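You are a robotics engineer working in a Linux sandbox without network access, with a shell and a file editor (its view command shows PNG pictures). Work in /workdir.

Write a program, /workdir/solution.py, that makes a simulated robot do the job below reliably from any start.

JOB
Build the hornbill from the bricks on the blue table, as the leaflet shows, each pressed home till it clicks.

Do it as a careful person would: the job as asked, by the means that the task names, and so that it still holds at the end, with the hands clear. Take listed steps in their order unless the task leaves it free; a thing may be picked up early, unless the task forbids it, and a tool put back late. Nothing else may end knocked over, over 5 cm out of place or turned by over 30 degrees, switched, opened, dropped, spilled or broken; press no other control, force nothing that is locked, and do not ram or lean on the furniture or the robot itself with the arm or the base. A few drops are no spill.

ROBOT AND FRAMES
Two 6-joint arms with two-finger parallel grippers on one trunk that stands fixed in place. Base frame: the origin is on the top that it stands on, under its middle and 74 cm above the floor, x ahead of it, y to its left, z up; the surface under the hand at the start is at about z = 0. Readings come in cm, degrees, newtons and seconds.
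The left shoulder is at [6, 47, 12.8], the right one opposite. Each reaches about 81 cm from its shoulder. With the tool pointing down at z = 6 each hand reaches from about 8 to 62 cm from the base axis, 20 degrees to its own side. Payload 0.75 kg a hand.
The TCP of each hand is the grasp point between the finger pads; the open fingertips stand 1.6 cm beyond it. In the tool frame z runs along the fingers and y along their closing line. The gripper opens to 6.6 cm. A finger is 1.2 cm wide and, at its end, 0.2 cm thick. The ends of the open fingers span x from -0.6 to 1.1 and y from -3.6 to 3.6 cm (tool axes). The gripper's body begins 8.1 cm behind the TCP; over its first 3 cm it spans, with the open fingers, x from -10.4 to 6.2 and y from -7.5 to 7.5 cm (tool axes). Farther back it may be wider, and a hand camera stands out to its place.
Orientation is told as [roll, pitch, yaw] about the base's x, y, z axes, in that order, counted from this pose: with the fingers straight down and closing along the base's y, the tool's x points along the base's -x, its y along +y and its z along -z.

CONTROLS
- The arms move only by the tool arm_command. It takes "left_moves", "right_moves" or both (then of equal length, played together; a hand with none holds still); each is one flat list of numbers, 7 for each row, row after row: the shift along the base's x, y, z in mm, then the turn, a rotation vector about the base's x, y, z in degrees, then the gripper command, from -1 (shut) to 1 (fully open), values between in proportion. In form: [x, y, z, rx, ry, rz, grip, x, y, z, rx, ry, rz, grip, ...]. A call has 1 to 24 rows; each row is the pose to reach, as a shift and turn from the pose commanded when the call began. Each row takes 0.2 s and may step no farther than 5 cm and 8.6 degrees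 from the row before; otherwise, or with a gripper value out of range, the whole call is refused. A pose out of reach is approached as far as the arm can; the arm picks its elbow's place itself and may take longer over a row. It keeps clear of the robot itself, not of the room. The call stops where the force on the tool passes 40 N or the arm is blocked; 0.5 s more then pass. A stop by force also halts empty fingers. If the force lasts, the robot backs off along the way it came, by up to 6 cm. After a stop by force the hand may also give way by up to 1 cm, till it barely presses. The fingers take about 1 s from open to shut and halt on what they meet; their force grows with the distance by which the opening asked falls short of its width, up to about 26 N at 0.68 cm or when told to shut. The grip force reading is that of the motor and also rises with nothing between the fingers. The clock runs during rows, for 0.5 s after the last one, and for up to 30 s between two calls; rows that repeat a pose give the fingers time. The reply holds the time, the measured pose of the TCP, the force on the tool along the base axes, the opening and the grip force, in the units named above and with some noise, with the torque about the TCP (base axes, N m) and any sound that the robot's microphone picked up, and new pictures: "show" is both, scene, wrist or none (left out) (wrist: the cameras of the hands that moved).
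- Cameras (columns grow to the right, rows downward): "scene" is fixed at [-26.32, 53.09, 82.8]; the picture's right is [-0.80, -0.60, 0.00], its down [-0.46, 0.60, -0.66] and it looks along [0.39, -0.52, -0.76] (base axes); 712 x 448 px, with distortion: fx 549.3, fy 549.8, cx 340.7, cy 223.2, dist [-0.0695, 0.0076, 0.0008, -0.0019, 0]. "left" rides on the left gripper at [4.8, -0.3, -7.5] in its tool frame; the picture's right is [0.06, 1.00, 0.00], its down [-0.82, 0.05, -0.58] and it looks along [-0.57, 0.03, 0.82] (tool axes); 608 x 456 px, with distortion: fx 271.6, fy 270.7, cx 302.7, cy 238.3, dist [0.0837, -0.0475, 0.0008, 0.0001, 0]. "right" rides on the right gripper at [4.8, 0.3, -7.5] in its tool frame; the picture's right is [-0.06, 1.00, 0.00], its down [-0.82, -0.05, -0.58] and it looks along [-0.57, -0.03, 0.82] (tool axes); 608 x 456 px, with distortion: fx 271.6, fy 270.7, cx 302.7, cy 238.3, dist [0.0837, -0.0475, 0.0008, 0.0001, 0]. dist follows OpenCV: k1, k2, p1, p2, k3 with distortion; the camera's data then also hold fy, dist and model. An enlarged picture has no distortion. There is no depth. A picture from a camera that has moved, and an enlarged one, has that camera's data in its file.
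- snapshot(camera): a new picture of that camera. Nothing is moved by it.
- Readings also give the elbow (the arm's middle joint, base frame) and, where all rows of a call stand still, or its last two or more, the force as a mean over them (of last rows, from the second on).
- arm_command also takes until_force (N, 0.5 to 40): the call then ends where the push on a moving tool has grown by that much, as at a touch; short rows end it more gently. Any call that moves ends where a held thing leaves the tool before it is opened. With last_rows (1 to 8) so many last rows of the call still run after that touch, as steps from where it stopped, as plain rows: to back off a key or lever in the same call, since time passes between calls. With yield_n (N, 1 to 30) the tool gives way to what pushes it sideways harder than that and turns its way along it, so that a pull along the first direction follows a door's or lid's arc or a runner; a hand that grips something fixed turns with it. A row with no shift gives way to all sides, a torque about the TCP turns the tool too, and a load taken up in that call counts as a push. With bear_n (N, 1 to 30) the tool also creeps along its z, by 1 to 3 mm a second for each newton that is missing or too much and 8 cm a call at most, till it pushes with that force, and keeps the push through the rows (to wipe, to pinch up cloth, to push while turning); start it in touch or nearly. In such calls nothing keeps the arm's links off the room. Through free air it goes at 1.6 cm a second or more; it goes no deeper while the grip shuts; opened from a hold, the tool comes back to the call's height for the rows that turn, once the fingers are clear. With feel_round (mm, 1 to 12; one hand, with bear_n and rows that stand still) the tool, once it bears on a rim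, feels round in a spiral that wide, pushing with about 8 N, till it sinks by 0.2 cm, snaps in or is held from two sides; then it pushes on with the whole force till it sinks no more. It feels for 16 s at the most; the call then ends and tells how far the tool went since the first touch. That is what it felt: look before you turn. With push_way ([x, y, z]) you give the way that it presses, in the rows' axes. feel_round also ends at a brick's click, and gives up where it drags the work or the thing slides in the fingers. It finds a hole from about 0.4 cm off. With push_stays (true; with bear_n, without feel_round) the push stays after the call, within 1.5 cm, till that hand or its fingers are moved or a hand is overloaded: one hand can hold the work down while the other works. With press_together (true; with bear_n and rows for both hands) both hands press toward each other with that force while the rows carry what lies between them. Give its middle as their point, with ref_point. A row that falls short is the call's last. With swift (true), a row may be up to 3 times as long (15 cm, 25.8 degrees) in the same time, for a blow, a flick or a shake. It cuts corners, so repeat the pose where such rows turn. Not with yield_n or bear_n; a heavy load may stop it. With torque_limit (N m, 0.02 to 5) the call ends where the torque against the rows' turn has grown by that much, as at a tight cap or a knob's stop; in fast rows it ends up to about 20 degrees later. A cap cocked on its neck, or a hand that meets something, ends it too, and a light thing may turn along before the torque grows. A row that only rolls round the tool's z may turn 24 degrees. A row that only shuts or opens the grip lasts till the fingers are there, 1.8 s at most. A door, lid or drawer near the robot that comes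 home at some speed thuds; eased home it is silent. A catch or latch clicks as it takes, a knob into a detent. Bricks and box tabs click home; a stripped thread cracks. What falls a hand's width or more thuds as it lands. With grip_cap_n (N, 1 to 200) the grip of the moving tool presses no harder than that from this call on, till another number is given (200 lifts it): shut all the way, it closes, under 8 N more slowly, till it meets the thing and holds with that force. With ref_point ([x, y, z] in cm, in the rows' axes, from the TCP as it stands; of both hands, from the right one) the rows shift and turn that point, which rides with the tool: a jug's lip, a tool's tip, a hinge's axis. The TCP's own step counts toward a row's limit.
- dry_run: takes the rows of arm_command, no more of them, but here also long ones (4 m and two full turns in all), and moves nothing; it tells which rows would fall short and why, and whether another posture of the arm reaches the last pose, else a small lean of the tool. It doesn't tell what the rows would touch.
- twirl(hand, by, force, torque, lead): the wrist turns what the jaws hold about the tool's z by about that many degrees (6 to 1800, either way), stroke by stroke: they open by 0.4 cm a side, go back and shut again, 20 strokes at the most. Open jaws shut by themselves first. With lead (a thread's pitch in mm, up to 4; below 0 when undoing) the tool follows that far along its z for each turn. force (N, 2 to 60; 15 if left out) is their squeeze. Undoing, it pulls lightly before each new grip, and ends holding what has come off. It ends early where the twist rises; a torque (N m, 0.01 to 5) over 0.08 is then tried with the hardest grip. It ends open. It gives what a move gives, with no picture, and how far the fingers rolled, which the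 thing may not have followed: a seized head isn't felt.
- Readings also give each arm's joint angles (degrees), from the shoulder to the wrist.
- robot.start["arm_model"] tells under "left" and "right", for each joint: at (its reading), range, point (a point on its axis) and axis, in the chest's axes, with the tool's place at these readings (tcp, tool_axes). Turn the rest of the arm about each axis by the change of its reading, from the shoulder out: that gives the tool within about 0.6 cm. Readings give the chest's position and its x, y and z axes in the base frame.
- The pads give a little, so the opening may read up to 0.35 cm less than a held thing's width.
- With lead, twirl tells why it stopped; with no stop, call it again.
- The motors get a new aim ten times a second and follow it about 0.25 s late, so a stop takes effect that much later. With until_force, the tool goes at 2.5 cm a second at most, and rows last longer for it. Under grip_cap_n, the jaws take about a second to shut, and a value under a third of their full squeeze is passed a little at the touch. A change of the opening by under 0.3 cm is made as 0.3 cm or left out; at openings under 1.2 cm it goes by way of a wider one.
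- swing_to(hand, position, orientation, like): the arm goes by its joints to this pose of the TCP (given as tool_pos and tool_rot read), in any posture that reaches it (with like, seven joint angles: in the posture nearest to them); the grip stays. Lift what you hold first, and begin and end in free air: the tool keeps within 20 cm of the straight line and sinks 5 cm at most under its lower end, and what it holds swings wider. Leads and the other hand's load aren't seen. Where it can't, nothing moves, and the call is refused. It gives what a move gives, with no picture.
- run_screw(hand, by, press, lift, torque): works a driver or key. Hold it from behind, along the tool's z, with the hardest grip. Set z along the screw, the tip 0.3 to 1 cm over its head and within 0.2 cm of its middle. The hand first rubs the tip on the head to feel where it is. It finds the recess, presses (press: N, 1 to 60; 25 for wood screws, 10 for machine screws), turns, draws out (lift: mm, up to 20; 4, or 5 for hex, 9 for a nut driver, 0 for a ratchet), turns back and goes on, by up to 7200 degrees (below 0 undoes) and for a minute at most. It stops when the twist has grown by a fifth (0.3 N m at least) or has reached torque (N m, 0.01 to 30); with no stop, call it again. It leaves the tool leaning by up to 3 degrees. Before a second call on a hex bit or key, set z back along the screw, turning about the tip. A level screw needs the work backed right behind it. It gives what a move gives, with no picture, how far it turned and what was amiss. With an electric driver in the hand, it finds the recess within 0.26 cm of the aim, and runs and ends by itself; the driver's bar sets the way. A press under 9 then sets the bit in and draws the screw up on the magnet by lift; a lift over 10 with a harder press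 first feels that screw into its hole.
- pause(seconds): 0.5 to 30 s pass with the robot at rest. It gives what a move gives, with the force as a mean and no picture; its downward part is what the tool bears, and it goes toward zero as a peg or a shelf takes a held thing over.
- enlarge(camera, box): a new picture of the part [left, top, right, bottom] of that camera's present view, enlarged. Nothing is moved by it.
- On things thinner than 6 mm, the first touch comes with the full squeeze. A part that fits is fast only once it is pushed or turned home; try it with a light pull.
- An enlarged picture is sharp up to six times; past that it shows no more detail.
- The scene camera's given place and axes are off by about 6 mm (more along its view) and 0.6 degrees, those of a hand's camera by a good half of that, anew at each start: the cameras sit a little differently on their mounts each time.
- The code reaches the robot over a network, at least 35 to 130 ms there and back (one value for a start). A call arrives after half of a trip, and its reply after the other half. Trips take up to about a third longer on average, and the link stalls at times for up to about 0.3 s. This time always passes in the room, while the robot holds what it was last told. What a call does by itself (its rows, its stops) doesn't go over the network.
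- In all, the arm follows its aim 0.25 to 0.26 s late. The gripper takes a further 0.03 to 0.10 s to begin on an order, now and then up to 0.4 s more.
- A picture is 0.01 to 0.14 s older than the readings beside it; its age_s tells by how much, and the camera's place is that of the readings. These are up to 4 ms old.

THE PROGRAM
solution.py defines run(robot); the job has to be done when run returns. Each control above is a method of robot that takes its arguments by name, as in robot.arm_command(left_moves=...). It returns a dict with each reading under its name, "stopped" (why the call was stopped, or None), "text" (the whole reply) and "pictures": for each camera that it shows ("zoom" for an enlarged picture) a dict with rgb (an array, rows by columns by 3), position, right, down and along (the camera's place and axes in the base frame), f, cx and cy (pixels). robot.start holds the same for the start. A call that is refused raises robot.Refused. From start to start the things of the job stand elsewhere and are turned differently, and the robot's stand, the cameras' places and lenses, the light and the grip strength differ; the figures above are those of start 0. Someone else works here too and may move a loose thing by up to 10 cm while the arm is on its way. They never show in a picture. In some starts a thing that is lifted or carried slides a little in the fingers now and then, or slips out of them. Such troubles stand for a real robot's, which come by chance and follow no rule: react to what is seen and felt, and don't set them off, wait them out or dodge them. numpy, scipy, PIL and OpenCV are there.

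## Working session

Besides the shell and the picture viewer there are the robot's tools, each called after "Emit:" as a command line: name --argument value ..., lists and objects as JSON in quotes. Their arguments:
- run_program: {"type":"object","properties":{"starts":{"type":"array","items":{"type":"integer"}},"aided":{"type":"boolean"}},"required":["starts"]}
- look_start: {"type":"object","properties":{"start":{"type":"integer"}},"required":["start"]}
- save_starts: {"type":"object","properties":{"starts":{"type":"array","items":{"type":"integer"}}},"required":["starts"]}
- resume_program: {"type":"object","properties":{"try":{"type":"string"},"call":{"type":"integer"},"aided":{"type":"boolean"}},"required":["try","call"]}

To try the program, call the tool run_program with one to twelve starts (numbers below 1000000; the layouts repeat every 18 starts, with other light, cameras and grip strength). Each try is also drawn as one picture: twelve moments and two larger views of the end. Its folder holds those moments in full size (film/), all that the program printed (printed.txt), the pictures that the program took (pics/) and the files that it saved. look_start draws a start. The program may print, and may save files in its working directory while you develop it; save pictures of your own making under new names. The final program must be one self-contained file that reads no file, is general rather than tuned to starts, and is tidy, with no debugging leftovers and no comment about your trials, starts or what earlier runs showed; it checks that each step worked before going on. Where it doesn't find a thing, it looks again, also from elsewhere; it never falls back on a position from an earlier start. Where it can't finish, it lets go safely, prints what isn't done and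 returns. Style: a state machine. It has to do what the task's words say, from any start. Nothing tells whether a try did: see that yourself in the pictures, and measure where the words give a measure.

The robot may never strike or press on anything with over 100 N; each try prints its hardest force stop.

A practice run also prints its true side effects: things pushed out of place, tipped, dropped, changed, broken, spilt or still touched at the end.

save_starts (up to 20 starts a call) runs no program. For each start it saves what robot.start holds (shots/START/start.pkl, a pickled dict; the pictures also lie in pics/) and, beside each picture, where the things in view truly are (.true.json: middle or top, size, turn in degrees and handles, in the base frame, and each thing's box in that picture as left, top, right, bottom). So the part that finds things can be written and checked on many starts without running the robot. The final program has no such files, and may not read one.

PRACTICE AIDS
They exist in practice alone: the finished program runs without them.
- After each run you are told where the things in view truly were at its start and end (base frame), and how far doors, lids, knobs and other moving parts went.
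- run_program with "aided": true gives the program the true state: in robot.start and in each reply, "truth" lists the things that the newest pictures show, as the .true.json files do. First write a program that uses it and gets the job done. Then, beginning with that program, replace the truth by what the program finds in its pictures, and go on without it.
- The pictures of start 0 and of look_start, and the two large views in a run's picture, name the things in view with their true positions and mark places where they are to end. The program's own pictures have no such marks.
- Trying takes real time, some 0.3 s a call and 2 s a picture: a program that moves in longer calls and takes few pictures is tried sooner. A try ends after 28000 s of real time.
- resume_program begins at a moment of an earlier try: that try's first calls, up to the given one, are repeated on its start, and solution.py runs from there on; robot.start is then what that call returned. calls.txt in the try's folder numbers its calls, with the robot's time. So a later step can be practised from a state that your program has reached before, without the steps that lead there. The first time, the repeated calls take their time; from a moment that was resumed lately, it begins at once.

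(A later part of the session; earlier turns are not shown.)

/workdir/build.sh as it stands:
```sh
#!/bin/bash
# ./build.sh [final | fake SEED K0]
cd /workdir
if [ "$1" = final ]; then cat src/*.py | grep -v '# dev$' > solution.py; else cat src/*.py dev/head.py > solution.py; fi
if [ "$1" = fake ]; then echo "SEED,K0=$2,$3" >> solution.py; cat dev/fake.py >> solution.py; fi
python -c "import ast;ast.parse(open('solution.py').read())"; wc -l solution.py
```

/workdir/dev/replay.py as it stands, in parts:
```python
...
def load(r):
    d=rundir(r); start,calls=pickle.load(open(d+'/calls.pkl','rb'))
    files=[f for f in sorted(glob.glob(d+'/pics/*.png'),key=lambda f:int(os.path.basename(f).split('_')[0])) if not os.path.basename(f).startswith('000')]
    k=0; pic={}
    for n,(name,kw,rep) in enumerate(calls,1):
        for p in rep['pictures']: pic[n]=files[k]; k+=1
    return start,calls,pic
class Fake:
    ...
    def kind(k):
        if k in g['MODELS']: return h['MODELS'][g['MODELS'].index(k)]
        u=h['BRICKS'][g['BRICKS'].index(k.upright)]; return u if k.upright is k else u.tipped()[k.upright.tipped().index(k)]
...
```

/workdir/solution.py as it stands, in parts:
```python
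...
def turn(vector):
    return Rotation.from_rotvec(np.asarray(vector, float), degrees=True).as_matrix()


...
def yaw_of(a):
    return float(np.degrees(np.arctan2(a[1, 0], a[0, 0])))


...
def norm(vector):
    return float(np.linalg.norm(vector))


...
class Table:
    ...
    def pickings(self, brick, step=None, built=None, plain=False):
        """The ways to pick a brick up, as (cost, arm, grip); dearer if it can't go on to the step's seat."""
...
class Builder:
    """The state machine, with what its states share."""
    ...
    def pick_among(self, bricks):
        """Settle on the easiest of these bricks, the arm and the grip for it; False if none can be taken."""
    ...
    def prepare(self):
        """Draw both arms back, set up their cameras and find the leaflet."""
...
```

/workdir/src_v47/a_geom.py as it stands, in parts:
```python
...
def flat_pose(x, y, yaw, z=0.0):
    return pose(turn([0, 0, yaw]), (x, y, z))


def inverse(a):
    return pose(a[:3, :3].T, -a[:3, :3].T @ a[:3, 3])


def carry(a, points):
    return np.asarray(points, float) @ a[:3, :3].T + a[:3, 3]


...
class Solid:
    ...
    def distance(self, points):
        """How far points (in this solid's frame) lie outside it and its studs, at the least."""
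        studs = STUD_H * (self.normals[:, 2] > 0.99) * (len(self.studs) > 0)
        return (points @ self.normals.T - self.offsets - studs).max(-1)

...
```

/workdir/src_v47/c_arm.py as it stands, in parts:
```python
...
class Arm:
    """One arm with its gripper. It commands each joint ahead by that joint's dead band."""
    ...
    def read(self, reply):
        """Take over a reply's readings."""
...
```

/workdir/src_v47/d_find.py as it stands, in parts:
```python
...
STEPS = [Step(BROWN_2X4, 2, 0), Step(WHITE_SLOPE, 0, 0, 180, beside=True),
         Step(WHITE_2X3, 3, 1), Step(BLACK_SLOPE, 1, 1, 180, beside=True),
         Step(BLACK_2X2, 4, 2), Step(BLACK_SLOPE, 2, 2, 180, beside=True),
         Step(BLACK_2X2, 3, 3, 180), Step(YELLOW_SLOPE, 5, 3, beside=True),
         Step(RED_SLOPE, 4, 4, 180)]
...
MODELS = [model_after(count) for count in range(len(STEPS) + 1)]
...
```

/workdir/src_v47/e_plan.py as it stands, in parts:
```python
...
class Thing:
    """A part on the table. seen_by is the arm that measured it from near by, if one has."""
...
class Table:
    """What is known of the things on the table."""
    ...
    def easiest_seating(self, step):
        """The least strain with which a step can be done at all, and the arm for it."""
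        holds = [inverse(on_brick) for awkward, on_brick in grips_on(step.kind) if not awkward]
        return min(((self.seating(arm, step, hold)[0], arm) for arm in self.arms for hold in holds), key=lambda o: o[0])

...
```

```bash
cd /workdir && cat > dev/x/feas.py <<'E'
import sys,glob,pickle,time,numpy as np,cv2,collections
np.set_printoptions(precision=1, suppress=True, linewidth=170)
h={}; exec(compile(''.join(open(f).read() for f in sorted(glob.glob('/workdir/src/*.py'))),'new','exec'),h); h['note']=lambda *a:None
globals().update(h)
class R: start=pickle.load(open('shots/0/start.pkl','rb'))
arms=[Arm(R,s) for s in ('left','right')]
rng=np.random.default_rng(int(sys.argv[1])); bad=0; N=int(sys.argv[2])
for n in range(N):
    while True:
        x,y,yaw=rng.uniform(9,44),rng.uniform(-24,24),rng.uniform(0,360)
        pl=flat_pose(x,y,yaw)
        if MODELS[0].solid.distance(carry(inverse(pl),(0,0,0.3)))>8.5: break
    t=Table(arms); t.leaflet=flat_pose(max(45,x+rng.uniform(21,35)),rng.uniform(-20,12),rng.uniform(-12,12))
    res=[]
    for tw in (0,180):
        t.model=Thing(MODELS[0],flat_pose(x,y,yaw+tw)); res.append([t.easiest_seating(s)[0] for s in STEPS])
    res=np.array(res); w=res.max(1)
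    if w.max()>9: bad+=1; print(f'{x:.0f} {y:.0f} {yaw:.0f} leaf {t.leaflet[:2,3]}',res[0],res[1])
print(bad,'of',N)
E
export OMP_NUM_THREADS=1 OPENBLAS_NUM_THREADS=1
timeout 500 python dev/x/feas.py 1 400
```

```text
38 -4 198 leaf [59.4  4.1] [0.  inf 0.  2.  0.  1.5 1.2 0.  0.8] [0.  0.  0.8 0.  1.6 0.  1.2 inf inf]
39 6 292 leaf [65.1 -2.6] [0.  0.6 0.4 0.7 1.3 0.7 1.4 inf 3. ] [0.  inf 0.7 1.8 0.7 1.2 0.7 0.7 0.1]
43 -5 106 leaf [ 75.6 -16. ] [1.8 0.2 inf 1.1 inf 2.1 inf inf inf] [1.8 inf 1.9 inf 2.  inf inf 2.  inf]
35 -3 75 leaf [ 68.9 -19.5] [0.  0.6 0.7 0.6 1.6 0.6 1.7 inf inf] [0.  0.8 0.6 1.8 0.6 1.5 1.  0.6 0.4]
40 -4 30 leaf [73.6 -0.1] [0.9 0.4 1.8 0.4 inf 1.2 2.6 inf inf] [0.9 inf 1.2 inf 1.1 inf 2.1 0.8 1.5]
43 -2 301 leaf [64.6 -7.7] [inf 4.3 inf inf inf inf inf inf inf] [inf 2.3 inf inf inf inf inf inf inf]
44 -5 108 leaf [76.  -5.1] [2.3 0.8 inf 1.6 inf inf inf inf inf] [2.3 inf 2.4 inf inf inf inf inf inf]
40 -4 95 leaf [ 61.5 -10.8] [1.2 0.  1.9 0.1 inf 1.2 2.4 inf inf] [1.2 inf 1.1 inf 1.2 inf 2.4 1.  2. ]
42 -3 263 leaf [ 68.7 -11.1] [inf inf 2.5 inf 2.4 inf inf 2.1 inf] [inf 0.  inf 1.1 inf 2.5 inf inf inf]
42 -1 19 leaf [75.1  3.7] [inf 1.1 inf 2.4 inf inf inf inf inf] [inf inf inf inf inf inf inf inf inf]
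39 -4 53 leaf [60.3  0.5] [0.4 2.  1.3 2.  2.2 2.2 3.6 inf inf] [0.4 inf 2.2 inf 2.1 2.1 1.6 5.  1. ]
44 5 208 leaf [78.4  8.3] [2.2 inf inf inf inf inf inf inf inf] [2.2 1.6 inf 2.1 inf inf inf inf inf]
42 8 110 leaf [72.2 -8.9] [0.  inf 0.5 2.2 0.4 1.6 1.2 0.4 0.6] [0.  0.4 0.8 0.4 1.7 0.5 1.7 inf inf]
35 -2 201 leaf [60.8 11.4] [0.3 inf 0.2 2.4 0.2 1.9 1.5 0.  1.1] [0.3 0.  1.1 0.  2.  0.3 1.5 inf inf]
37 -2 319 leaf [ 67.1 -15.2] [1.  0.7 1.3 1.6 1.6 1.9 2.2 2.  inf] [1.  0.8 1.4 1.2 1.9 1.6 2.2 2.4 inf]
35 2 351 leaf [ 68.  -15.2] [0.4 0.  1.1 0.  1.9 0.5 1.6 inf inf] [0.4 inf 0.4 2.1 0.5 1.8 1.6 0.4 1.3]
39 5 351 leaf [ 66.  -14.3] [0.  0.  0.7 0.  1.5 0.  1.1 inf inf] [0.  2.2 0.  1.8 0.  1.4 1.1 0.  0.8]
36 -2 344 leaf [69.2 -5.7] [0.6 0.  1.1 0.4 1.7 1.1 1.8 2.4 inf] [0.6 1.6 0.8 1.6 1.  1.6 1.8 1.3 2. ]
43 9 327 leaf [75.8  0.7] [0.  0.8 0.5 0.9 1.4 0.9 1.7 inf inf] [0.  inf 0.9 2.  0.9 1.3 0.9 0.9 0.3]
39 1 142 leaf [69.1 -0.5] [1.9 inf 2.5 inf 2.3 inf inf 2.  2.4] [1.9 0.7 inf 1.  inf 2.4 inf inf inf]
43 6 76 leaf [75.6 -5.9] [1.6 inf 1.7 inf 1.8 inf inf 1.8 inf] [1.6 0.  2.3 0.9 inf 1.8 inf inf inf]
43 8 139 leaf [ 74.6 -13.8] [0.2 inf 2.  inf 2.  1.9 1.4 5.  0.8] [0.2 2.  1.1 2.  2.  2.  3.4 inf inf]
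35 3 131 leaf [ 63.  -19.9] [0.  1.7 2.  2.  2.  1.3 0.8 5.  0.2] [0.  2.  0.5 2.  1.4 2.  2.8 inf inf]
42 2 357 leaf [72.8  6.3] [inf 0.8 inf 1.8 inf inf inf inf inf] [inf inf inf inf inf inf inf inf inf]
44 10 286 leaf [65.8 10.5] [0.  0.1 0.6 0.2 1.4 0.2 1.2 inf 2.7] [0.  inf 0.2 1.9 0.2 1.3 1.  0.2 0.5]
42 -6 165 leaf [ 67.4 -19.7] [1.2 inf 1.3 inf 1.5 2.4 2.4 1.6 2.3] [1.2 0.  1.8 0.7 2.4 1.5 2.4 inf inf]
43 5 221 leaf [69.5  5.8] [2.  2.1 2.3 2.4 inf inf inf inf inf] [2.  2.1 2.3 2.4 inf inf inf inf inf]
38 -2 266 leaf [68.1 -7.3] [1.4 0.7 1.5 1.9 1.4 inf inf 1.1 2.1] [1.4 0.  2.3 0.1 inf 1.5 inf inf inf]
38 -0 63 leaf [62.4 -3.1] [2.1 2.  inf 2.4 inf 3.9 inf inf inf] [2.1 1.1 3.9 2.  3.8 inf inf 6.4 inf]
44 6 224 leaf [ 65.3 -17.8] [1.6 1.7 2.  2.  2.4 2.4 inf inf inf] [1.6 1.9 2.  2.1 2.4 2.4 inf inf inf]
41 -6 301 leaf [65.9 -1.9] [0.6 1.7 0.8 1.6 1.  1.7 1.8 1.2 1.9] [0.6 0.  1.1 0.3 1.7 1.1 1.8 2.4 inf]
39 -2 302 leaf [65.5 -8.8] [1.9 2.4 2.  3.8 2.2 inf inf 2.4 inf] [1.9 0.8 2.4 1.5 inf 2.2 inf inf inf]
32 of 400
```

```bash
cd /workdir && ./build.sh >/dev/null && cat >> solution.py <<'E'

def _run(robot):
    b=Builder(robot); b.prepare(); t=b.table; t.leaflet=None
    rng=np.random.default_rng(5); out=[]
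    t.model=Thing(MODELS[0],flat_pose(25,12,0)); 
    for zone,count in (('pole',70),('base',70),('far',30)):
        fails=0
        for n in range(count):
            while True:
                a=rng.uniform(0,360); d=turn([0,0,a])[:2,0]; sh=b.arms[int(rng.integers(2))].shoulder[:2]
                p={'pole':rng.uniform(8,12)*d,'base':sh+rng.uniform(12,18)*d,'far':sh+rng.uniform(54,60)*d}[zone]
                near=min(norm(p-arm.shoulder[:2]) for arm in b.arms)
                if p[0]>-3 and abs(p[1])<47 and p[0]<50 and (zone!='far' or near>54): break
            k=int(rng.integers(9)); kind=STEPS[k].kind
            if kind.solid.distance(carry(inverse(flat_pose(*p,0)),(0,0,1)))<5.5: continue
            brick=Thing(kind,flat_pose(*p,rng.uniform(0,360))); t.bricks=[brick]; t.built=k
            t.model=Thing(MODELS[k],flat_pose(25,22 if p[1]<0 else -22,0))
            ok=b.pick_among([brick])
            if not ok: fails+=1; print(zone,kind.name,p.round(1),round(yaw_of(brick.place)),'pole',round(norm(p),1),'sh',round(near,1),len(t.pickings(brick)))
        print(zone,fails,'of',count)
E
```

```text
(no output)
```

Emit:
run_program --starts '[1]'

```text
start 1: the program ran to its end; ended at 83 s after 478 calls; force stops 0; side effects: none; picture: runs/049_start1/film.png
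truly, at the start (base frame, cm): green base plate middle [13.9, 6.8, 0.5], turned 102.0 degrees; brown two-by-four brick middle [22.2, 23.3, 1.2], turned -127.0 degrees; white two-by-two sloped brick middle [11.4, -31.8, 1.2], turned -163.0 degrees; white two-by-three brick middle [9.4, 18.9, 1.2], turned 134.0 degrees; black two-by-two sloped brick middle [33.9, -1.9, 1.2], turned -149.0 degrees; black two-by-two brick middle [16.8, -26.3, 1.2], turned 176.0 degrees; black two-by-two brick middle [18.1, -12.5, 1.2], turned -133.0 degrees; yellow two-by-three sloped brick middle [14.1, 31.4, 1.2], turned -25.0 degrees; red two-by-two sloped brick middle [6.7, -11.5, 1.2], turned 49.0 degrees
truly, at the end (base frame, cm): green base plate middle [13.9, 6.8, 0.5], turned 102.0 degrees; brown two-by-four brick middle [22.2, 23.3, 1.2], turned -127.0 degrees; white two-by-two sloped brick middle [11.4, -31.8, 1.2], turned -163.0 degrees; white two-by-three brick middle [9.4, 18.9, 1.2], turned 134.0 degrees; black two-by-two sloped brick middle [33.9, -1.9, 1.2], turned -149.0 degrees; black two-by-two brick middle [16.8, -26.3, 1.2], turned 176.0 degrees; black two-by-two sloped brick middle [11.7, -20.7, 1.2], turned 11.0 degrees; black two-by-two brick middle [18.1, -12.5, 1.2], turned -133.0 degrees; yellow two-by-three sloped brick middle [14.1, 31.4, 1.2], turned -25.0 degrees; red two-by-two sloped brick middle [6.7, -11.5, 1.2], turned 49.0 degrees
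pole 0 of 70
base black 2x2 slope [14.5 37.4] -96 pole 40.1 sh 12.9 24
base brown 2x4 brick [ 12.7 -36.9] -149 pole 39.1 sh 12.1 19
base brown 2x4 brick [ 17.7 -44.4] -36 pole 47.8 sh 12.0 15
base black 2x2 slope [17.5 41.4] 26 pole 45.0 sh 12.8 21
base brown 2x4 brick [ 18.  -46.1] -135 pole 49.5 sh 12.0 17
base yellow 2x3 slope [11.1 35.1] -106 pole 36.8 sh 12.9 22
base black 2x2 slope [  6.8 -34.3] 126 pole 35.0 sh 12.7 25
base 7 of 70
far 0 of 30
real 190 cpu 17 strokes 0 halts 0
```

```bash
cd /workdir && ls && cat build.sh && wc -l src/*.py && diff -r src src_v47; ls runs | tail -20
```

```text
build.sh
dev
pics
runs
shots
solution.py
src
src_v19
src_v22
src_v23
src_v24
src_v30
src_v34
src_v39
src_v42
src_v43
src_v47
start0
v
#!/bin/bash
# ./build.sh [final | fake SEED K0]
cd /workdir
if [ "$1" = final ]; then cat src/*.py | grep -v '# dev$' > solution.py; else cat src/*.py dev/head.py > solution.py; fi
if [ "$1" = fake ]; then echo "SEED,K0=$2,$3" >> solution.py; cat dev/fake.py >> solution.py; fi
python -c "import ast;ast.parse(open('solution.py').read())"; wc -l solution.py
   158 src/a_geom.py
   158 src/b_fit.py
   221 src/c_arm.py
   383 src/d_find.py
   306 src/e_plan.py
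   791 src/f_job.py
  2017 total
diff -r src/f_job.py src_v47/f_job.py
234c234
<             for blob in [pairs[thing], *strange] if thing in pairs else strange:
---
>             for blob in [pairs[thing]] if thing in pairs else strange:
047_start184
047_start185
047_start186
047_start187
047_start188
047_start189
047_start190
048_start179
048_start180
048_start185
048_start191
048_start192
048_start193
048_start194
048_start195
048_start196
048_start197
048_start198
048_start199
049_start1
```

```bash
cd /workdir && ./build.sh final && python dev/lint.py; wc -l solution.py
```

```text
1998 solution.py
long lines []
no docstring: []
[]
1998 solution.py
```

Emit:
run_program --starts '[200,201,202,203,204,205,206,207,208,209,210,211]' --aided false

```text
start 200: the program ran to its end; ended at 820 s after 552 calls; force stops 3, the hardest at 43 N; side effects: none; picture: runs/050_start200/film.png
truly, at the start (base frame, cm): green base plate middle [16.0, 3.5, 0.5], turned -17.0 degrees; brown two-by-four brick middle [36.9, -30.4, 1.2], turned 65.0 degrees; white two-by-two sloped brick middle [28.5, 4.2, 1.2], turned 105.0 degrees; white two-by-three brick middle [4.4, -11.1, 1.2], turned 144.0 degrees; black two-by-two sloped brick middle [27.3, 18.8, 1.2], turned 77.0 degrees; black two-by-two brick middle [33.1, 13.9, 1.2], turned -66.0 degrees; black two-by-two sloped brick middle [27.4, -4.6, 1.2], turned 38.0 degrees; black two-by-two brick middle [34.5, -10.5, 1.2], turned -108.0 degrees; yellow two-by-three sloped brick middle [18.7, -21.2, 1.2], turned 89.0 degrees; red two-by-two sloped brick middle [9.3, 19.7, 1.2], turned 140.0 degrees; leaflet middle [53.6, -14.6, 13.3], turned -91.0 degrees
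truly, at the end (base frame, cm): green base plate middle [14.9, 3.8, 0.5], turned -15.0 degrees; brown two-by-four brick middle [14.9, 3.8, 1.8], turned -15.0 degrees; white two-by-two sloped brick middle [19.5, 2.5, 1.8], turned -15.0 degrees; white two-by-three brick middle [14.1, 4.0, 3.7], turned 165.0 degrees; black two-by-two sloped brick middle [16.4, 3.4, 5.7], turned -15.0 degrees; black two-by-two brick middle [14.9, 3.8, 7.6], turned -105.0 degrees; black two-by-two sloped brick middle [18.0, 3.0, 3.7], turned -15.0 degrees; black two-by-two brick middle [13.3, 4.2, 5.7], turned -15.0 degrees; yellow two-by-three sloped brick middle [11.0, 4.8, 7.6], turned 165.0 degrees; red two-by-two sloped brick middle [13.3, 4.2, 9.5], turned -15.0 degrees
The hornbill is built.

start 201: the program ran to its end; ended at 825 s after 598 calls; force stops 1, the hardest at 40 N; side effects: none; picture: runs/050_start201/film.png
truly, at the start (base frame, cm): green base plate middle [19.3, 4.5, 0.5], turned 37.0 degrees; brown two-by-four brick middle [14.0, -22.7, 1.2], turned -155.0 degrees; white two-by-two sloped brick middle [8.4, -6.8, 1.2], turned -141.0 degrees; white two-by-three brick middle [24.7, -7.7, 1.2], turned 99.0 degrees; black two-by-two sloped brick middle [4.9, 34.1, 1.2], turned 54.0 degrees; black two-by-two brick middle [7.1, 9.4, 1.2], turned 59.0 degrees; black two-by-two sloped brick middle [34.1, 16.4, 1.2], turned -147.0 degrees; black two-by-two brick middle [3.5, -27.0, 1.2], turned 142.0 degrees; yellow two-by-three sloped brick middle [18.6, -32.3, 1.2], turned 48.0 degrees; red two-by-two sloped brick middle [-1.8, 11.7, 1.2], turned 72.0 degrees; leaflet middle [45.8, -10.6, 13.3], turned -86.0 degrees
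truly, at the end (base frame, cm): green base plate middle [18.6, 5.5, 0.5], turned 38.0 degrees; brown two-by-four brick middle [18.6, 5.5, 1.8], turned -142.0 degrees; white two-by-two sloped brick middle [14.8, 2.6, 1.8], turned -142.0 degrees; white two-by-three brick middle [19.2, 6.0, 3.7], turned 38.0 degrees; black two-by-two sloped brick middle [17.3, 4.6, 5.7], turned -142.0 degrees; black two-by-two brick middle [19.9, 6.5, 5.7], turned 38.0 degrees; black two-by-two sloped brick middle [16.1, 3.6, 3.7], turned -142.0 degrees; black two-by-two brick middle [18.6, 5.5, 7.6], turned -52.0 degrees; yellow two-by-three sloped brick middle [21.8, 8.0, 7.6], turned 38.0 degrees; red two-by-two sloped brick middle [19.9, 6.5, 9.5], turned -142.0 degrees
The hornbill is built.

start 202: the program ran to its end; ended at 681 s after 494 calls; force stops 0; side effects: none; picture: runs/050_start202/film.png
truly, at the start (base frame, cm): green base plate middle [22.9, -11.5, 0.5], turned -110.0 degrees; brown two-by-four brick middle [33.6, -15.6, 1.2], turned 72.0 degrees; white two-by-two sloped brick middle [29.8, 1.0, 1.2], turned -139.0 degrees; white two-by-three brick middle [27.7, -40.0, 1.2], turned 31.0 degrees; black two-by-two sloped brick middle [19.0, 11.2, 1.2], turned 5.0 degrees; black two-by-two brick middle [22.1, 2.0, 1.2], turned 145.0 degrees; black two-by-two sloped brick middle [30.4, 12.0, 1.2], turned -51.0 degrees; black two-by-two brick middle [21.6, -33.0, 1.2], turned -25.0 degrees; yellow two-by-three sloped brick middle [5.1, -11.1, 1.2], turned 15.0 degrees; red two-by-two sloped brick middle [8.0, 26.3, 1.2], turned 12.0 degrees; leaflet middle [50.2, -4.7, 13.3], turned -90.0 degrees
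truly, at the end (base frame, cm): green base plate middle [21.4, -14.6, 0.5], turned -106.0 degrees; brown two-by-four brick middle [21.4, -14.6, 1.8], turned 74.0 degrees; white two-by-two sloped brick middle [20.1, -19.2, 1.8], turned -106.0 degrees; white two-by-three brick middle [21.6, -13.8, 3.7], turned 74.0 degrees; black two-by-two sloped brick middle [20.5, -17.7, 3.7], turned -105.0 degrees; black two-by-two brick middle [21.4, -14.6, 7.6], turned 165.0 degrees; black two-by-two sloped brick middle [21.0, -16.1, 5.7], turned -106.0 degrees; black two-by-two brick middle [21.8, -13.1, 5.7], turned -16.0 degrees; yellow two-by-three sloped brick middle [22.5, -10.7, 7.6], turned 74.0 degrees; red two-by-two sloped brick middle [21.8, -13.1, 9.5], turned -106.0 degrees
The hornbill is built.

start 203: the program ran to its end; ended at 848 s after 576 calls; force stops 0; side effects: none; picture: runs/050_start203/film.png
truly, at the start (base frame, cm): green base plate middle [21.8, 6.4, 0.5], turned -114.0 degrees; brown two-by-four brick middle [14.9, -12.9, 1.2], turned 94.0 degrees; white two-by-two sloped brick middle [22.7, 27.1, 1.2], turned -150.0 degrees; white two-by-three brick middle [22.9, -12.0, 1.2], turned 101.0 degrees; black two-by-two sloped brick middle [19.2, 36.3, 1.2], turned -96.0 degrees; black two-by-two brick middle [9.9, 19.3, 1.2], turned 33.0 degrees; black two-by-two sloped brick middle [34.1, 22.0, 1.2], turned -171.0 degrees; black two-by-two brick middle [-0.7, -10.0, 1.2], turned -118.0 degrees; yellow two-by-three sloped brick middle [33.6, -26.0, 1.2], turned -117.0 degrees; red two-by-two sloped brick middle [9.5, 24.9, 1.2], turned 96.0 degrees; leaflet middle [53.6, 2.6, 13.3], turned -86.0 degrees
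truly, at the end (base frame, cm): green base plate middle [20.5, 10.1, 0.5], turned -116.0 degrees; brown two-by-four brick middle [20.5, 10.1, 1.8], turned 64.0 degrees; white two-by-two sloped brick middle [18.4, 5.7, 1.8], turned -116.0 degrees; white two-by-three brick middle [20.9, 10.8, 3.7], turned -116.0 degrees; black two-by-two sloped brick middle [19.8, 8.6, 5.7], turned -116.0 degrees; black two-by-two brick middle [21.2, 11.5, 5.7], turned 154.0 degrees; black two-by-two sloped brick middle [19.1, 7.2, 3.7], turned -116.0 degrees; black two-by-two brick middle [20.5, 10.1, 7.6], turned 64.0 degrees; yellow two-by-three sloped brick middle [22.2, 13.7, 7.6], turned 64.0 degrees; red two-by-two sloped brick middle [21.2, 11.5, 9.5], turned -116.0 degrees
The hornbill is built.

start 204: the program ran to its end; ended at 704 s after 480 calls; force stops 0; side effects: none; picture: runs/050_start204/film.png
truly, at the start (base frame, cm): green base plate middle [29.8, -4.7, 0.5], turned -10.0 degrees; brown two-by-four brick middle [22.2, -36.5, 1.2], turned 127.0 degrees; white two-by-two sloped brick middle [34.4, -16.2, 1.2], turned 95.0 degrees; white two-by-three brick middle [26.3, -21.0, 1.2], turned -166.0 degrees; black two-by-two sloped brick middle [27.8, 26.4, 1.2], turned 126.0 degrees; black two-by-two brick middle [24.4, 7.9, 1.2], turned -43.0 degrees; black two-by-two sloped brick middle [15.6, -6.8, 1.2], turned 20.0 degrees; black two-by-two brick middle [17.9, 2.3, 1.2], turned 107.0 degrees; yellow two-by-three sloped brick middle [13.7, -26.9, 1.2], turned -11.0 degrees; red two-by-two sloped brick middle [8.6, -10.8, 1.2], turned -117.0 degrees; leaflet middle [53.6, -11.5, 13.3], turned -99.0 degrees
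truly, at the end (base frame, cm): green base plate middle [27.7, -9.5, 0.5], turned -4.0 degrees; brown two-by-four brick middle [27.6, -9.5, 1.8], turned 176.0 degrees; white two-by-two sloped brick middle [32.4, -9.9, 1.8], turned -4.0 degrees; white two-by-three brick middle [26.8, -9.5, 3.7], turned -4.0 degrees; black two-by-two sloped brick middle [29.2, -9.6, 5.7], turned -4.0 degrees; black two-by-two brick middle [27.6, -9.5, 7.6], turned -94.0 degrees; black two-by-two sloped brick middle [30.8, -9.7, 3.7], turned -4.0 degrees; black two-by-two brick middle [26.0, -9.4, 5.7], turned -94.0 degrees; yellow two-by-three sloped brick middle [23.7, -9.2, 7.6], turned 176.0 degrees; red two-by-two sloped brick middle [26.0, -9.4, 9.5], turned -4.0 degrees
The hornbill is built.

start 205: the program ran to its end; ended at 849 s after 583 calls; force stops 0; side effects: none; picture: runs/050_start205/film.png
truly, at the start (base frame, cm): green base plate middle [17.3, -11.1, 0.5], turned -125.0 degrees; brown two-by-four brick middle [34.5, -17.2, 1.2], turned -148.0 degrees; white two-by-two sloped brick middle [39.4, 5.8, 1.2], turned 105.0 degrees; white two-by-three brick middle [29.3, -5.6, 1.2], turned 16.0 degrees; black two-by-two sloped brick middle [35.4, 29.0, 1.2], turned -127.0 degrees; black two-by-two brick middle [35.7, 11.3, 1.2], turned 169.0 degrees; black two-by-two sloped brick middle [17.9, 2.7, 1.2], turned 85.0 degrees; black two-by-two brick middle [34.7, -26.0, 1.2], turned 156.0 degrees; yellow two-by-three sloped brick middle [3.1, -19.7, 1.2], turned 138.0 degrees; red two-by-two sloped brick middle [32.8, 16.8, 1.2], turned 159.0 degrees; leaflet middle [61.9, 5.3, 13.3], turned -88.0 degrees
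truly, at the end (base frame, cm): green base plate middle [15.5, -14.7, 0.5], turned -124.0 degrees; brown two-by-four brick middle [15.5, -14.7, 1.8], turned -124.0 degrees; white two-by-two sloped brick middle [12.7, -18.7, 1.8], turned -124.0 degrees; white two-by-three brick middle [15.9, -14.1, 3.7], turned 56.0 degrees; black two-by-two sloped brick middle [14.6, -16.0, 5.7], turned -124.0 degrees; black two-by-two brick middle [15.4, -14.7, 7.6], turned -34.0 degrees; black two-by-two sloped brick middle [13.6, -17.4, 3.7], turned -124.0 degrees; black two-by-two brick middle [16.4, -13.4, 5.7], turned 146.0 degrees; yellow two-by-three sloped brick middle [17.7, -11.4, 7.6], turned 56.0 degrees; red two-by-two sloped brick middle [16.3, -13.4, 9.5], turned -124.0 degrees
The hornbill is built.

start 206: the program ran to its end; ended at 749 s after 533 calls; force stops 0; side effects: none; picture: runs/050_start206/film.png
truly, at the start (base frame, cm): green base plate middle [26.1, 9.5, 0.5], turned -88.0 degrees; brown two-by-four brick middle [24.6, -31.7, 1.2], turned -32.0 degrees; white two-by-two sloped brick middle [21.9, 26.1, 1.2], turned -47.0 degrees; white two-by-three brick middle [12.4, -0.4, 1.2], turned -135.0 degrees; black two-by-two sloped brick middle [21.0, -9.9, 1.2], turned 126.0 degrees; black two-by-two brick middle [33.2, 19.6, 1.2], turned 144.0 degrees; black two-by-two sloped brick middle [35.2, 31.8, 1.2], turned -102.0 degrees; black two-by-two brick middle [36.7, -32.9, 1.2], turned 104.0 degrees; yellow two-by-three sloped brick middle [26.4, -23.0, 1.2], turned -98.0 degrees; red two-by-two sloped brick middle [14.2, 14.3, 1.2], turned 3.0 degrees; leaflet middle [58.9, 2.0, 13.3], turned -78.0 degrees
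truly, at the end (base frame, cm): green base plate middle [24.0, 13.1, 0.5], turned -92.0 degrees; white two-by-two sloped brick middle [23.8, 8.3, 1.8], turned -92.0 degrees; black two-by-two sloped brick middle [24.0, 11.5, 5.7], turned -93.0 degrees; black two-by-two brick middle [24.1, 14.7, 5.7], turned 177.0 degrees; black two-by-two sloped brick middle [23.9, 9.9, 3.7], turned -92.0 degrees; black two-by-two brick middle [24.1, 13.1, 7.6], turned -3.0 degrees; yellow two-by-three sloped brick middle [24.2, 17.1, 7.6], turned 87.0 degrees; red two-by-two sloped brick middle [24.1, 14.7, 9.5], turned -93.0 degrees
The hornbill is built.

start 207: the program ran to its end; ended at 816 s after 577 calls; force stops 6, the hardest at 43 N; side effects: none; picture: runs/050_start207/film.png
truly, at the start (base frame, cm): green base plate middle [39.3, -6.1, 0.5], turned 123.0 degrees; brown two-by-four brick middle [23.3, -19.8, 1.2], turned 108.0 degrees; white two-by-two sloped brick middle [17.4, -0.4, 1.2], turned -141.0 degrees; white two-by-three brick middle [40.1, -23.0, 1.2], turned 174.0 degrees; black two-by-two sloped brick middle [19.1, 8.4, 1.2], turned -75.0 degrees; black two-by-two brick middle [26.2, 12.7, 1.2], turned 8.0 degrees; black two-by-two sloped brick middle [27.2, -3.1, 1.2], turned -95.0 degrees; black two-by-two brick middle [18.3, -29.1, 1.2], turned -126.0 degrees; yellow two-by-three sloped brick middle [28.8, 2.4, 1.2], turned 178.0 degrees; red two-by-two sloped brick middle [32.6, 25.1, 1.2], turned 73.0 degrees; leaflet middle [62.2, 6.5, 13.3], turned -92.0 degrees
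truly, at the end (base frame, cm): green base plate middle [36.5, -9.3, 0.5], turned 130.0 degrees; brown two-by-four brick middle [36.5, -9.3, 1.8], turned 130.0 degrees; white two-by-two sloped brick middle [39.6, -12.9, 1.8], turned -50.0 degrees; white two-by-three brick middle [35.9, -8.7, 3.7], turned 130.0 degrees; black two-by-two brick middle [36.4, -9.3, 7.6], turned -50.0 degrees; black two-by-two sloped brick middle [38.5, -11.7, 3.7], turned -50.0 degrees; yellow two-by-three sloped brick middle [33.8, -6.2, 7.6], turned 131.0 degrees; red two-by-two sloped brick middle [35.4, -8.0, 9.5], turned -50.0 degrees
The hornbill is built.

start 208: the program ran to its end; ended at 1132 s after 746 calls; force stops 3, the hardest at 42 N; side effects: none; picture: runs/050_start208/film.png
truly, at the start (base frame, cm): green base plate middle [19.1, -8.2, 0.5], turned 20.0 degrees; brown two-by-four brick middle [19.5, -29.4, 1.2], turned 45.0 degrees; white two-by-two sloped brick middle [29.1, 2.8, 1.2], turned -97.0 degrees; white two-by-three brick middle [38.6, 0.1, 1.2], turned -76.0 degrees; black two-by-two sloped brick middle [32.3, 24.2, 1.2], turned 45.0 degrees; black two-by-two brick middle [24.4, 43.4, 1.2], turned -76.0 degrees; black two-by-two sloped brick middle [29.7, 9.1, 1.2], turned 31.0 degrees; black two-by-two brick middle [21.6, 15.0, 1.2], turned -44.0 degrees; yellow two-by-three sloped brick middle [16.6, 1.7, 1.2], turned -174.0 degrees; red two-by-two sloped brick middle [24.5, 27.6, 1.2], turned -41.0 degrees; leaflet middle [58.0, 10.0, 13.3], turned -85.0 degrees
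truly, at the end (base frame, cm): green base plate middle [19.5, -10.4, 0.5], turned 28.0 degrees; brown two-by-four brick middle [19.5, -10.4, 1.8], turned 28.0 degrees; white two-by-two sloped brick middle [15.3, -12.7, 1.8], turned -152.0 degrees; white two-by-three brick middle [20.2, -10.0, 3.7], turned -152.0 degrees; black two-by-two sloped brick middle [18.1, -11.2, 5.7], turned -152.0 degrees; black two-by-two brick middle [19.5, -10.4, 7.6], turned 28.0 degrees; black two-by-two sloped brick middle [16.7, -11.9, 3.7], turned -152.0 degrees; black two-by-two brick middle [20.9, -9.6, 5.7], turned -62.0 degrees; yellow two-by-three sloped brick middle [23.0, -8.5, 7.6], turned 28.0 degrees; red two-by-two sloped brick middle [20.9, -9.6, 9.5], turned -152.0 degrees
The hornbill is built.

start 209: the program ran to its end; ended at 787 s after 523 calls; force stops 0; side effects: none; picture: runs/050_start209/film.png
truly, at the start (base frame, cm): green base plate middle [27.4, 9.2, 0.5], turned 6.0 degrees; brown two-by-four brick middle [18.4, -21.5, 1.2], turned -105.0 degrees; white two-by-two sloped brick middle [30.6, 22.3, 1.2], turned 41.0 degrees; white two-by-three brick middle [45.7, -25.6, 1.2], turned -27.0 degrees; black two-by-two sloped brick middle [30.3, 45.2, 1.2], turned -80.0 degrees; black two-by-two brick middle [5.6, 12.9, 1.2], turned -15.0 degrees; black two-by-two sloped brick middle [30.4, -0.8, 1.2], turned -6.0 degrees; black two-by-two brick middle [18.5, -13.5, 1.2], turned -151.0 degrees; yellow two-by-three sloped brick middle [33.8, -19.4, 1.2], turned -56.0 degrees; red two-by-two sloped brick middle [17.2, 31.3, 1.2], turned -45.0 degrees; leaflet middle [53.9, 0.4, 13.3], turned -86.0 degrees
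truly, at the end (base frame, cm): green base plate middle [25.9, 12.5, 0.5], turned 4.0 degrees; brown two-by-four brick middle [25.9, 12.5, 1.8], turned -176.0 degrees; white two-by-two sloped brick middle [21.1, 12.2, 1.8], turned -176.0 degrees; white two-by-three brick middle [26.7, 12.6, 3.7], turned 4.0 degrees; black two-by-two sloped brick middle [22.7, 12.3, 3.7], turned -176.0 degrees; black two-by-two brick middle [27.5, 12.6, 5.7], turned -176.0 degrees; black two-by-two sloped brick middle [24.3, 12.4, 5.7], turned -176.0 degrees; black two-by-two brick middle [25.9, 12.5, 7.6], turned 4.0 degrees; yellow two-by-three sloped brick middle [29.9, 12.8, 7.6], turned 4.0 degrees; red two-by-two sloped brick middle [27.5, 12.7, 9.5], turned -176.0 degrees
The hornbill is built.

start 210: the program ran to its end; ended at 879 s after 595 calls; force stops 0; side effects: none; picture: runs/050_start210/film.png
truly, at the start (base frame, cm): green base plate middle [16.5, 20.6, 0.5], turned -78.0 degrees; brown two-by-four brick middle [34.1, -29.0, 1.2], turned -100.0 degrees; white two-by-two sloped brick middle [36.0, -1.6, 1.2], turned -97.0 degrees; white two-by-three brick middle [8.1, -14.1, 1.2], turned 55.0 degrees; black two-by-two sloped brick middle [32.4, 26.2, 1.2], turned -109.0 degrees; black two-by-two brick middle [14.7, 4.5, 1.2], turned 164.0 degrees; black two-by-two sloped brick middle [21.7, 1.7, 1.2], turned 17.0 degrees; black two-by-two brick middle [11.9, -34.8, 1.2], turned 7.0 degrees; yellow two-by-three sloped brick middle [23.2, -28.0, 1.2], turned 35.0 degrees; red two-by-two sloped brick middle [15.8, -11.6, 1.2], turned -149.0 degrees; leaflet middle [52.2, -13.0, 13.3], turned -91.0 degrees
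truly, at the end (base frame, cm): green base plate middle [14.8, 24.6, 0.5], turned -82.0 degrees; brown two-by-four brick middle [14.8, 24.6, 1.8], turned -82.0 degrees; white two-by-two sloped brick middle [15.5, 19.9, 1.8], turned -82.0 degrees; white two-by-three brick middle [14.7, 25.4, 3.7], turned 98.0 degrees; black two-by-two sloped brick middle [15.3, 21.5, 3.7], turned -82.0 degrees; black two-by-two brick middle [14.6, 26.2, 5.7], turned -82.0 degrees; black two-by-two sloped brick middle [15.1, 23.0, 5.7], turned -82.0 degrees; black two-by-two brick middle [14.8, 24.6, 7.6], turned -82.0 degrees; yellow two-by-three sloped brick middle [14.2, 28.6, 7.6], turned 98.0 degrees; red two-by-two sloped brick middle [14.6, 26.2, 9.5], turned -82.0 degrees
The hornbill is built.

start 211: the program ran to its end; ended at 726 s after 474 calls; force stops 0; side effects: none; picture: runs/050_start211/film.png
truly, at the start (base frame, cm): green base plate middle [31.7, -4.4, 0.5], turned 176.0 degrees; brown two-by-four brick middle [15.1, -26.3, 1.2], turned 121.0 degrees; white two-by-two sloped brick middle [14.4, 13.9, 1.2], turned 9.0 degrees; white two-by-three brick middle [18.4, -8.8, 1.2], turned -90.0 degrees; black two-by-two sloped brick middle [19.9, 0.2, 1.2], turned 161.0 degrees; black two-by-two brick middle [24.2, 9.7, 1.2], turned -2.0 degrees; black two-by-two sloped brick middle [14.9, 22.7, 1.2], turned -6.0 degrees; black two-by-two brick middle [26.5, -21.4, 1.2], turned 174.0 degrees; yellow two-by-three sloped brick middle [9.3, -13.8, 1.2], turned -24.0 degrees; red two-by-two sloped brick middle [11.4, 4.3, 1.2], turned -26.0 degrees; leaflet middle [57.1, -17.4, 13.3], turned -92.0 degrees
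truly, at the end (base frame, cm): green base plate middle [31.3, -6.2, 0.5], turned 175.0 degrees; brown two-by-four brick middle [31.3, -6.2, 1.8], turned -5.0 degrees; white two-by-two sloped brick middle [26.5, -5.9, 1.8], turned 175.0 degrees; white two-by-three brick middle [32.1, -6.3, 3.7], turned 175.0 degrees; black two-by-two sloped brick middle [28.1, -6.0, 3.7], turned 175.0 degrees; black two-by-two brick middle [31.3, -6.2, 7.6], turned 176.0 degrees; black two-by-two sloped brick middle [29.7, -6.1, 5.7], turned 176.0 degrees; black two-by-two brick middle [32.9, -6.4, 5.7], turned 85.0 degrees; yellow two-by-three sloped brick middle [35.3, -6.5, 7.6], turned -4.0 degrees; red two-by-two sloped brick middle [32.9, -6.4, 9.5], turned 176.0 degrees
The hornbill is built.
```

View /workdir/runs/050_start207/film.png

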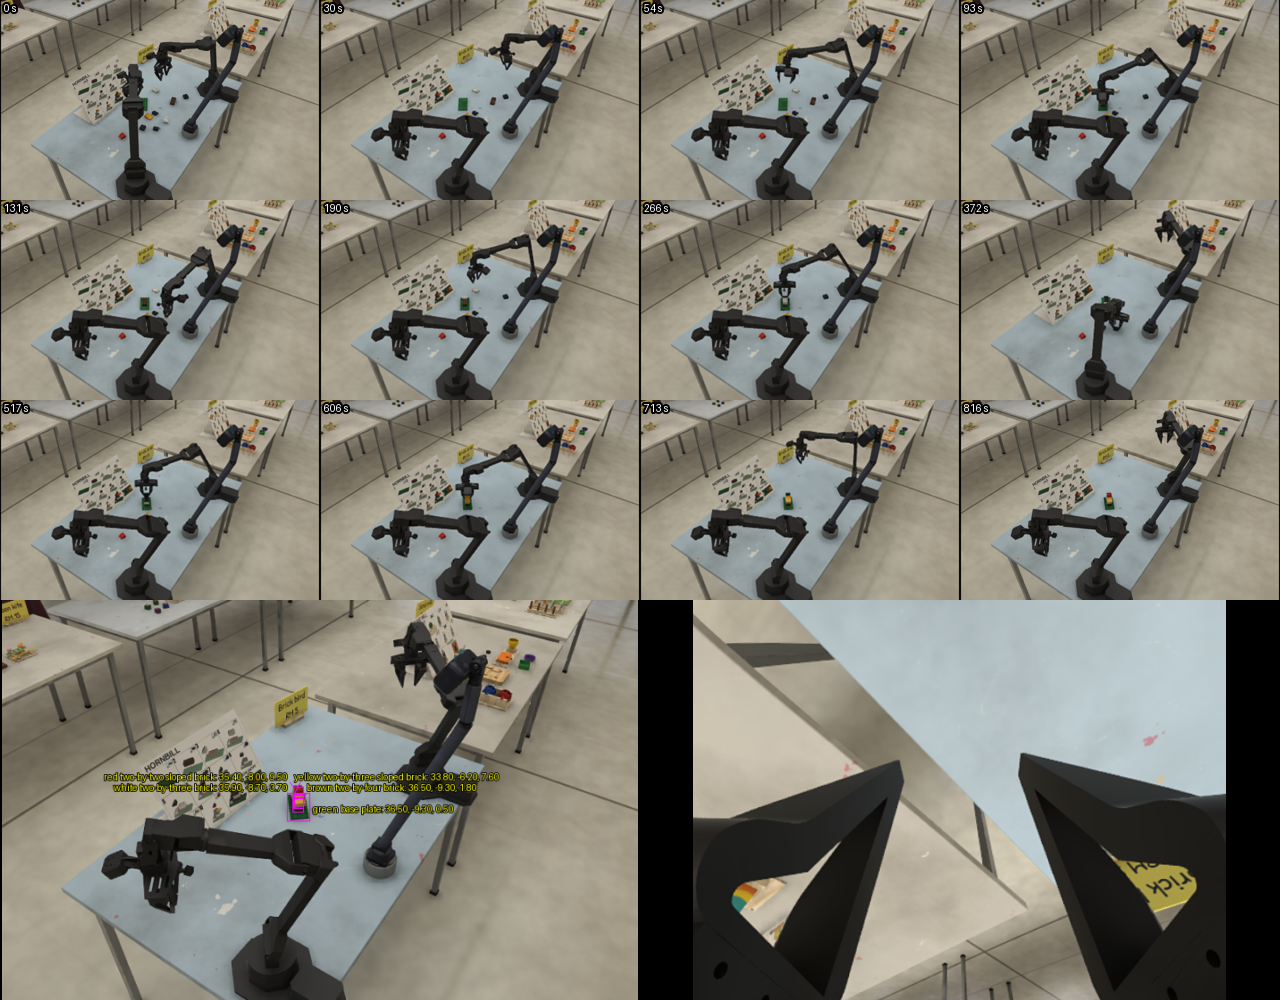

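```bash
cd /workdir && cp solution.py dev/final_run50.py && cp -r src src_v50 && ls runs/050_start207 && head -c 1500 runs/050_start207/calls.txt && grep -n -i "stop" runs/050_start20{0,1,7,8}/calls.txt | cut -c1-330 | head -40
```

```text
calls.txt
film
film.png
pics
printed.txt
solution.py
1 4.9 s arm_command
2 7.0 s arm_command
3 11.8 s arm_command
4 13.7 s arm_command
5 13.8 s enlarge
6 14.1 s enlarge
7 14.3 s snapshot
8 15.5 s snapshot
9 15.7 s enlarge
10 17.1 s enlarge
11 17.7 s enlarge
12 18.7 s enlarge
13 19.8 s enlarge
14 20.9 s enlarge
15 21.3 s enlarge
16 21.8 s enlarge
17 22.7 s enlarge
18 22.8 s enlarge
19 23.0 s enlarge
20 23.1 s enlarge
21 24.1 s enlarge
22 25.1 s enlarge
23 25.4 s dry_run
24 29.6 s arm_command
25 29.6 s snapshot
26 29.8 s enlarge
27 30.9 s enlarge
28 31.8 s enlarge
29 32.8 s enlarge
30 32.9 s enlarge
31 33.0 s enlarge
32 33.1 s enlarge
33 33.2 s enlarge
34 33.4 s enlarge
35 34.4 s snapshot
36 34.5 s enlarge
37 34.6 s enlarge
38 35.7 s enlarge
39 36.6 s enlarge
40 37.3 s enlarge
41 37.5 s enlarge
42 38.5 s dry_run
43 41.5 s arm_command
44 41.6 s snapshot
45 41.8 s enlarge
46 42.6 s enlarge
47 43.5 s enlarge
48 43.6 s enlarge
49 43.7 s enlarge
50 44.7 s enlarge
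51 44.8 s snapshot
52 45.0 s enlarge
53 46.0 s enlarge
54 46.6 s enlarge
55 47.0 s enlarge
56 47.4 s enlarge
57 48.4 s enlarge
58 48.6 s enlarge
59 48.7 s enlarge
60 50.3 s dry_run
61 50.5 s dry_run
62 53.9 s arm_command
63 53.9 s enlarge
64 56.8 s dry_run
65 56.9 s dry_run
66 60.1 s arm_command
67 60.1 s enlarge
68 61.0 s dry_run
69 61.1 s dry_run
70 62.1 s arm_command
71 62.1 s enlarge
72 64.1 s arm_command
73 64.1 s enlarge
74 66.9 s arm_command
75 66.9 s enlarge
76 68.5 s arm_command
77 69.9 s arm_command
78 70.0 s enlarge
79 70.3 s dry_run
80 73.2 s arm_command
81 73.3 s
```

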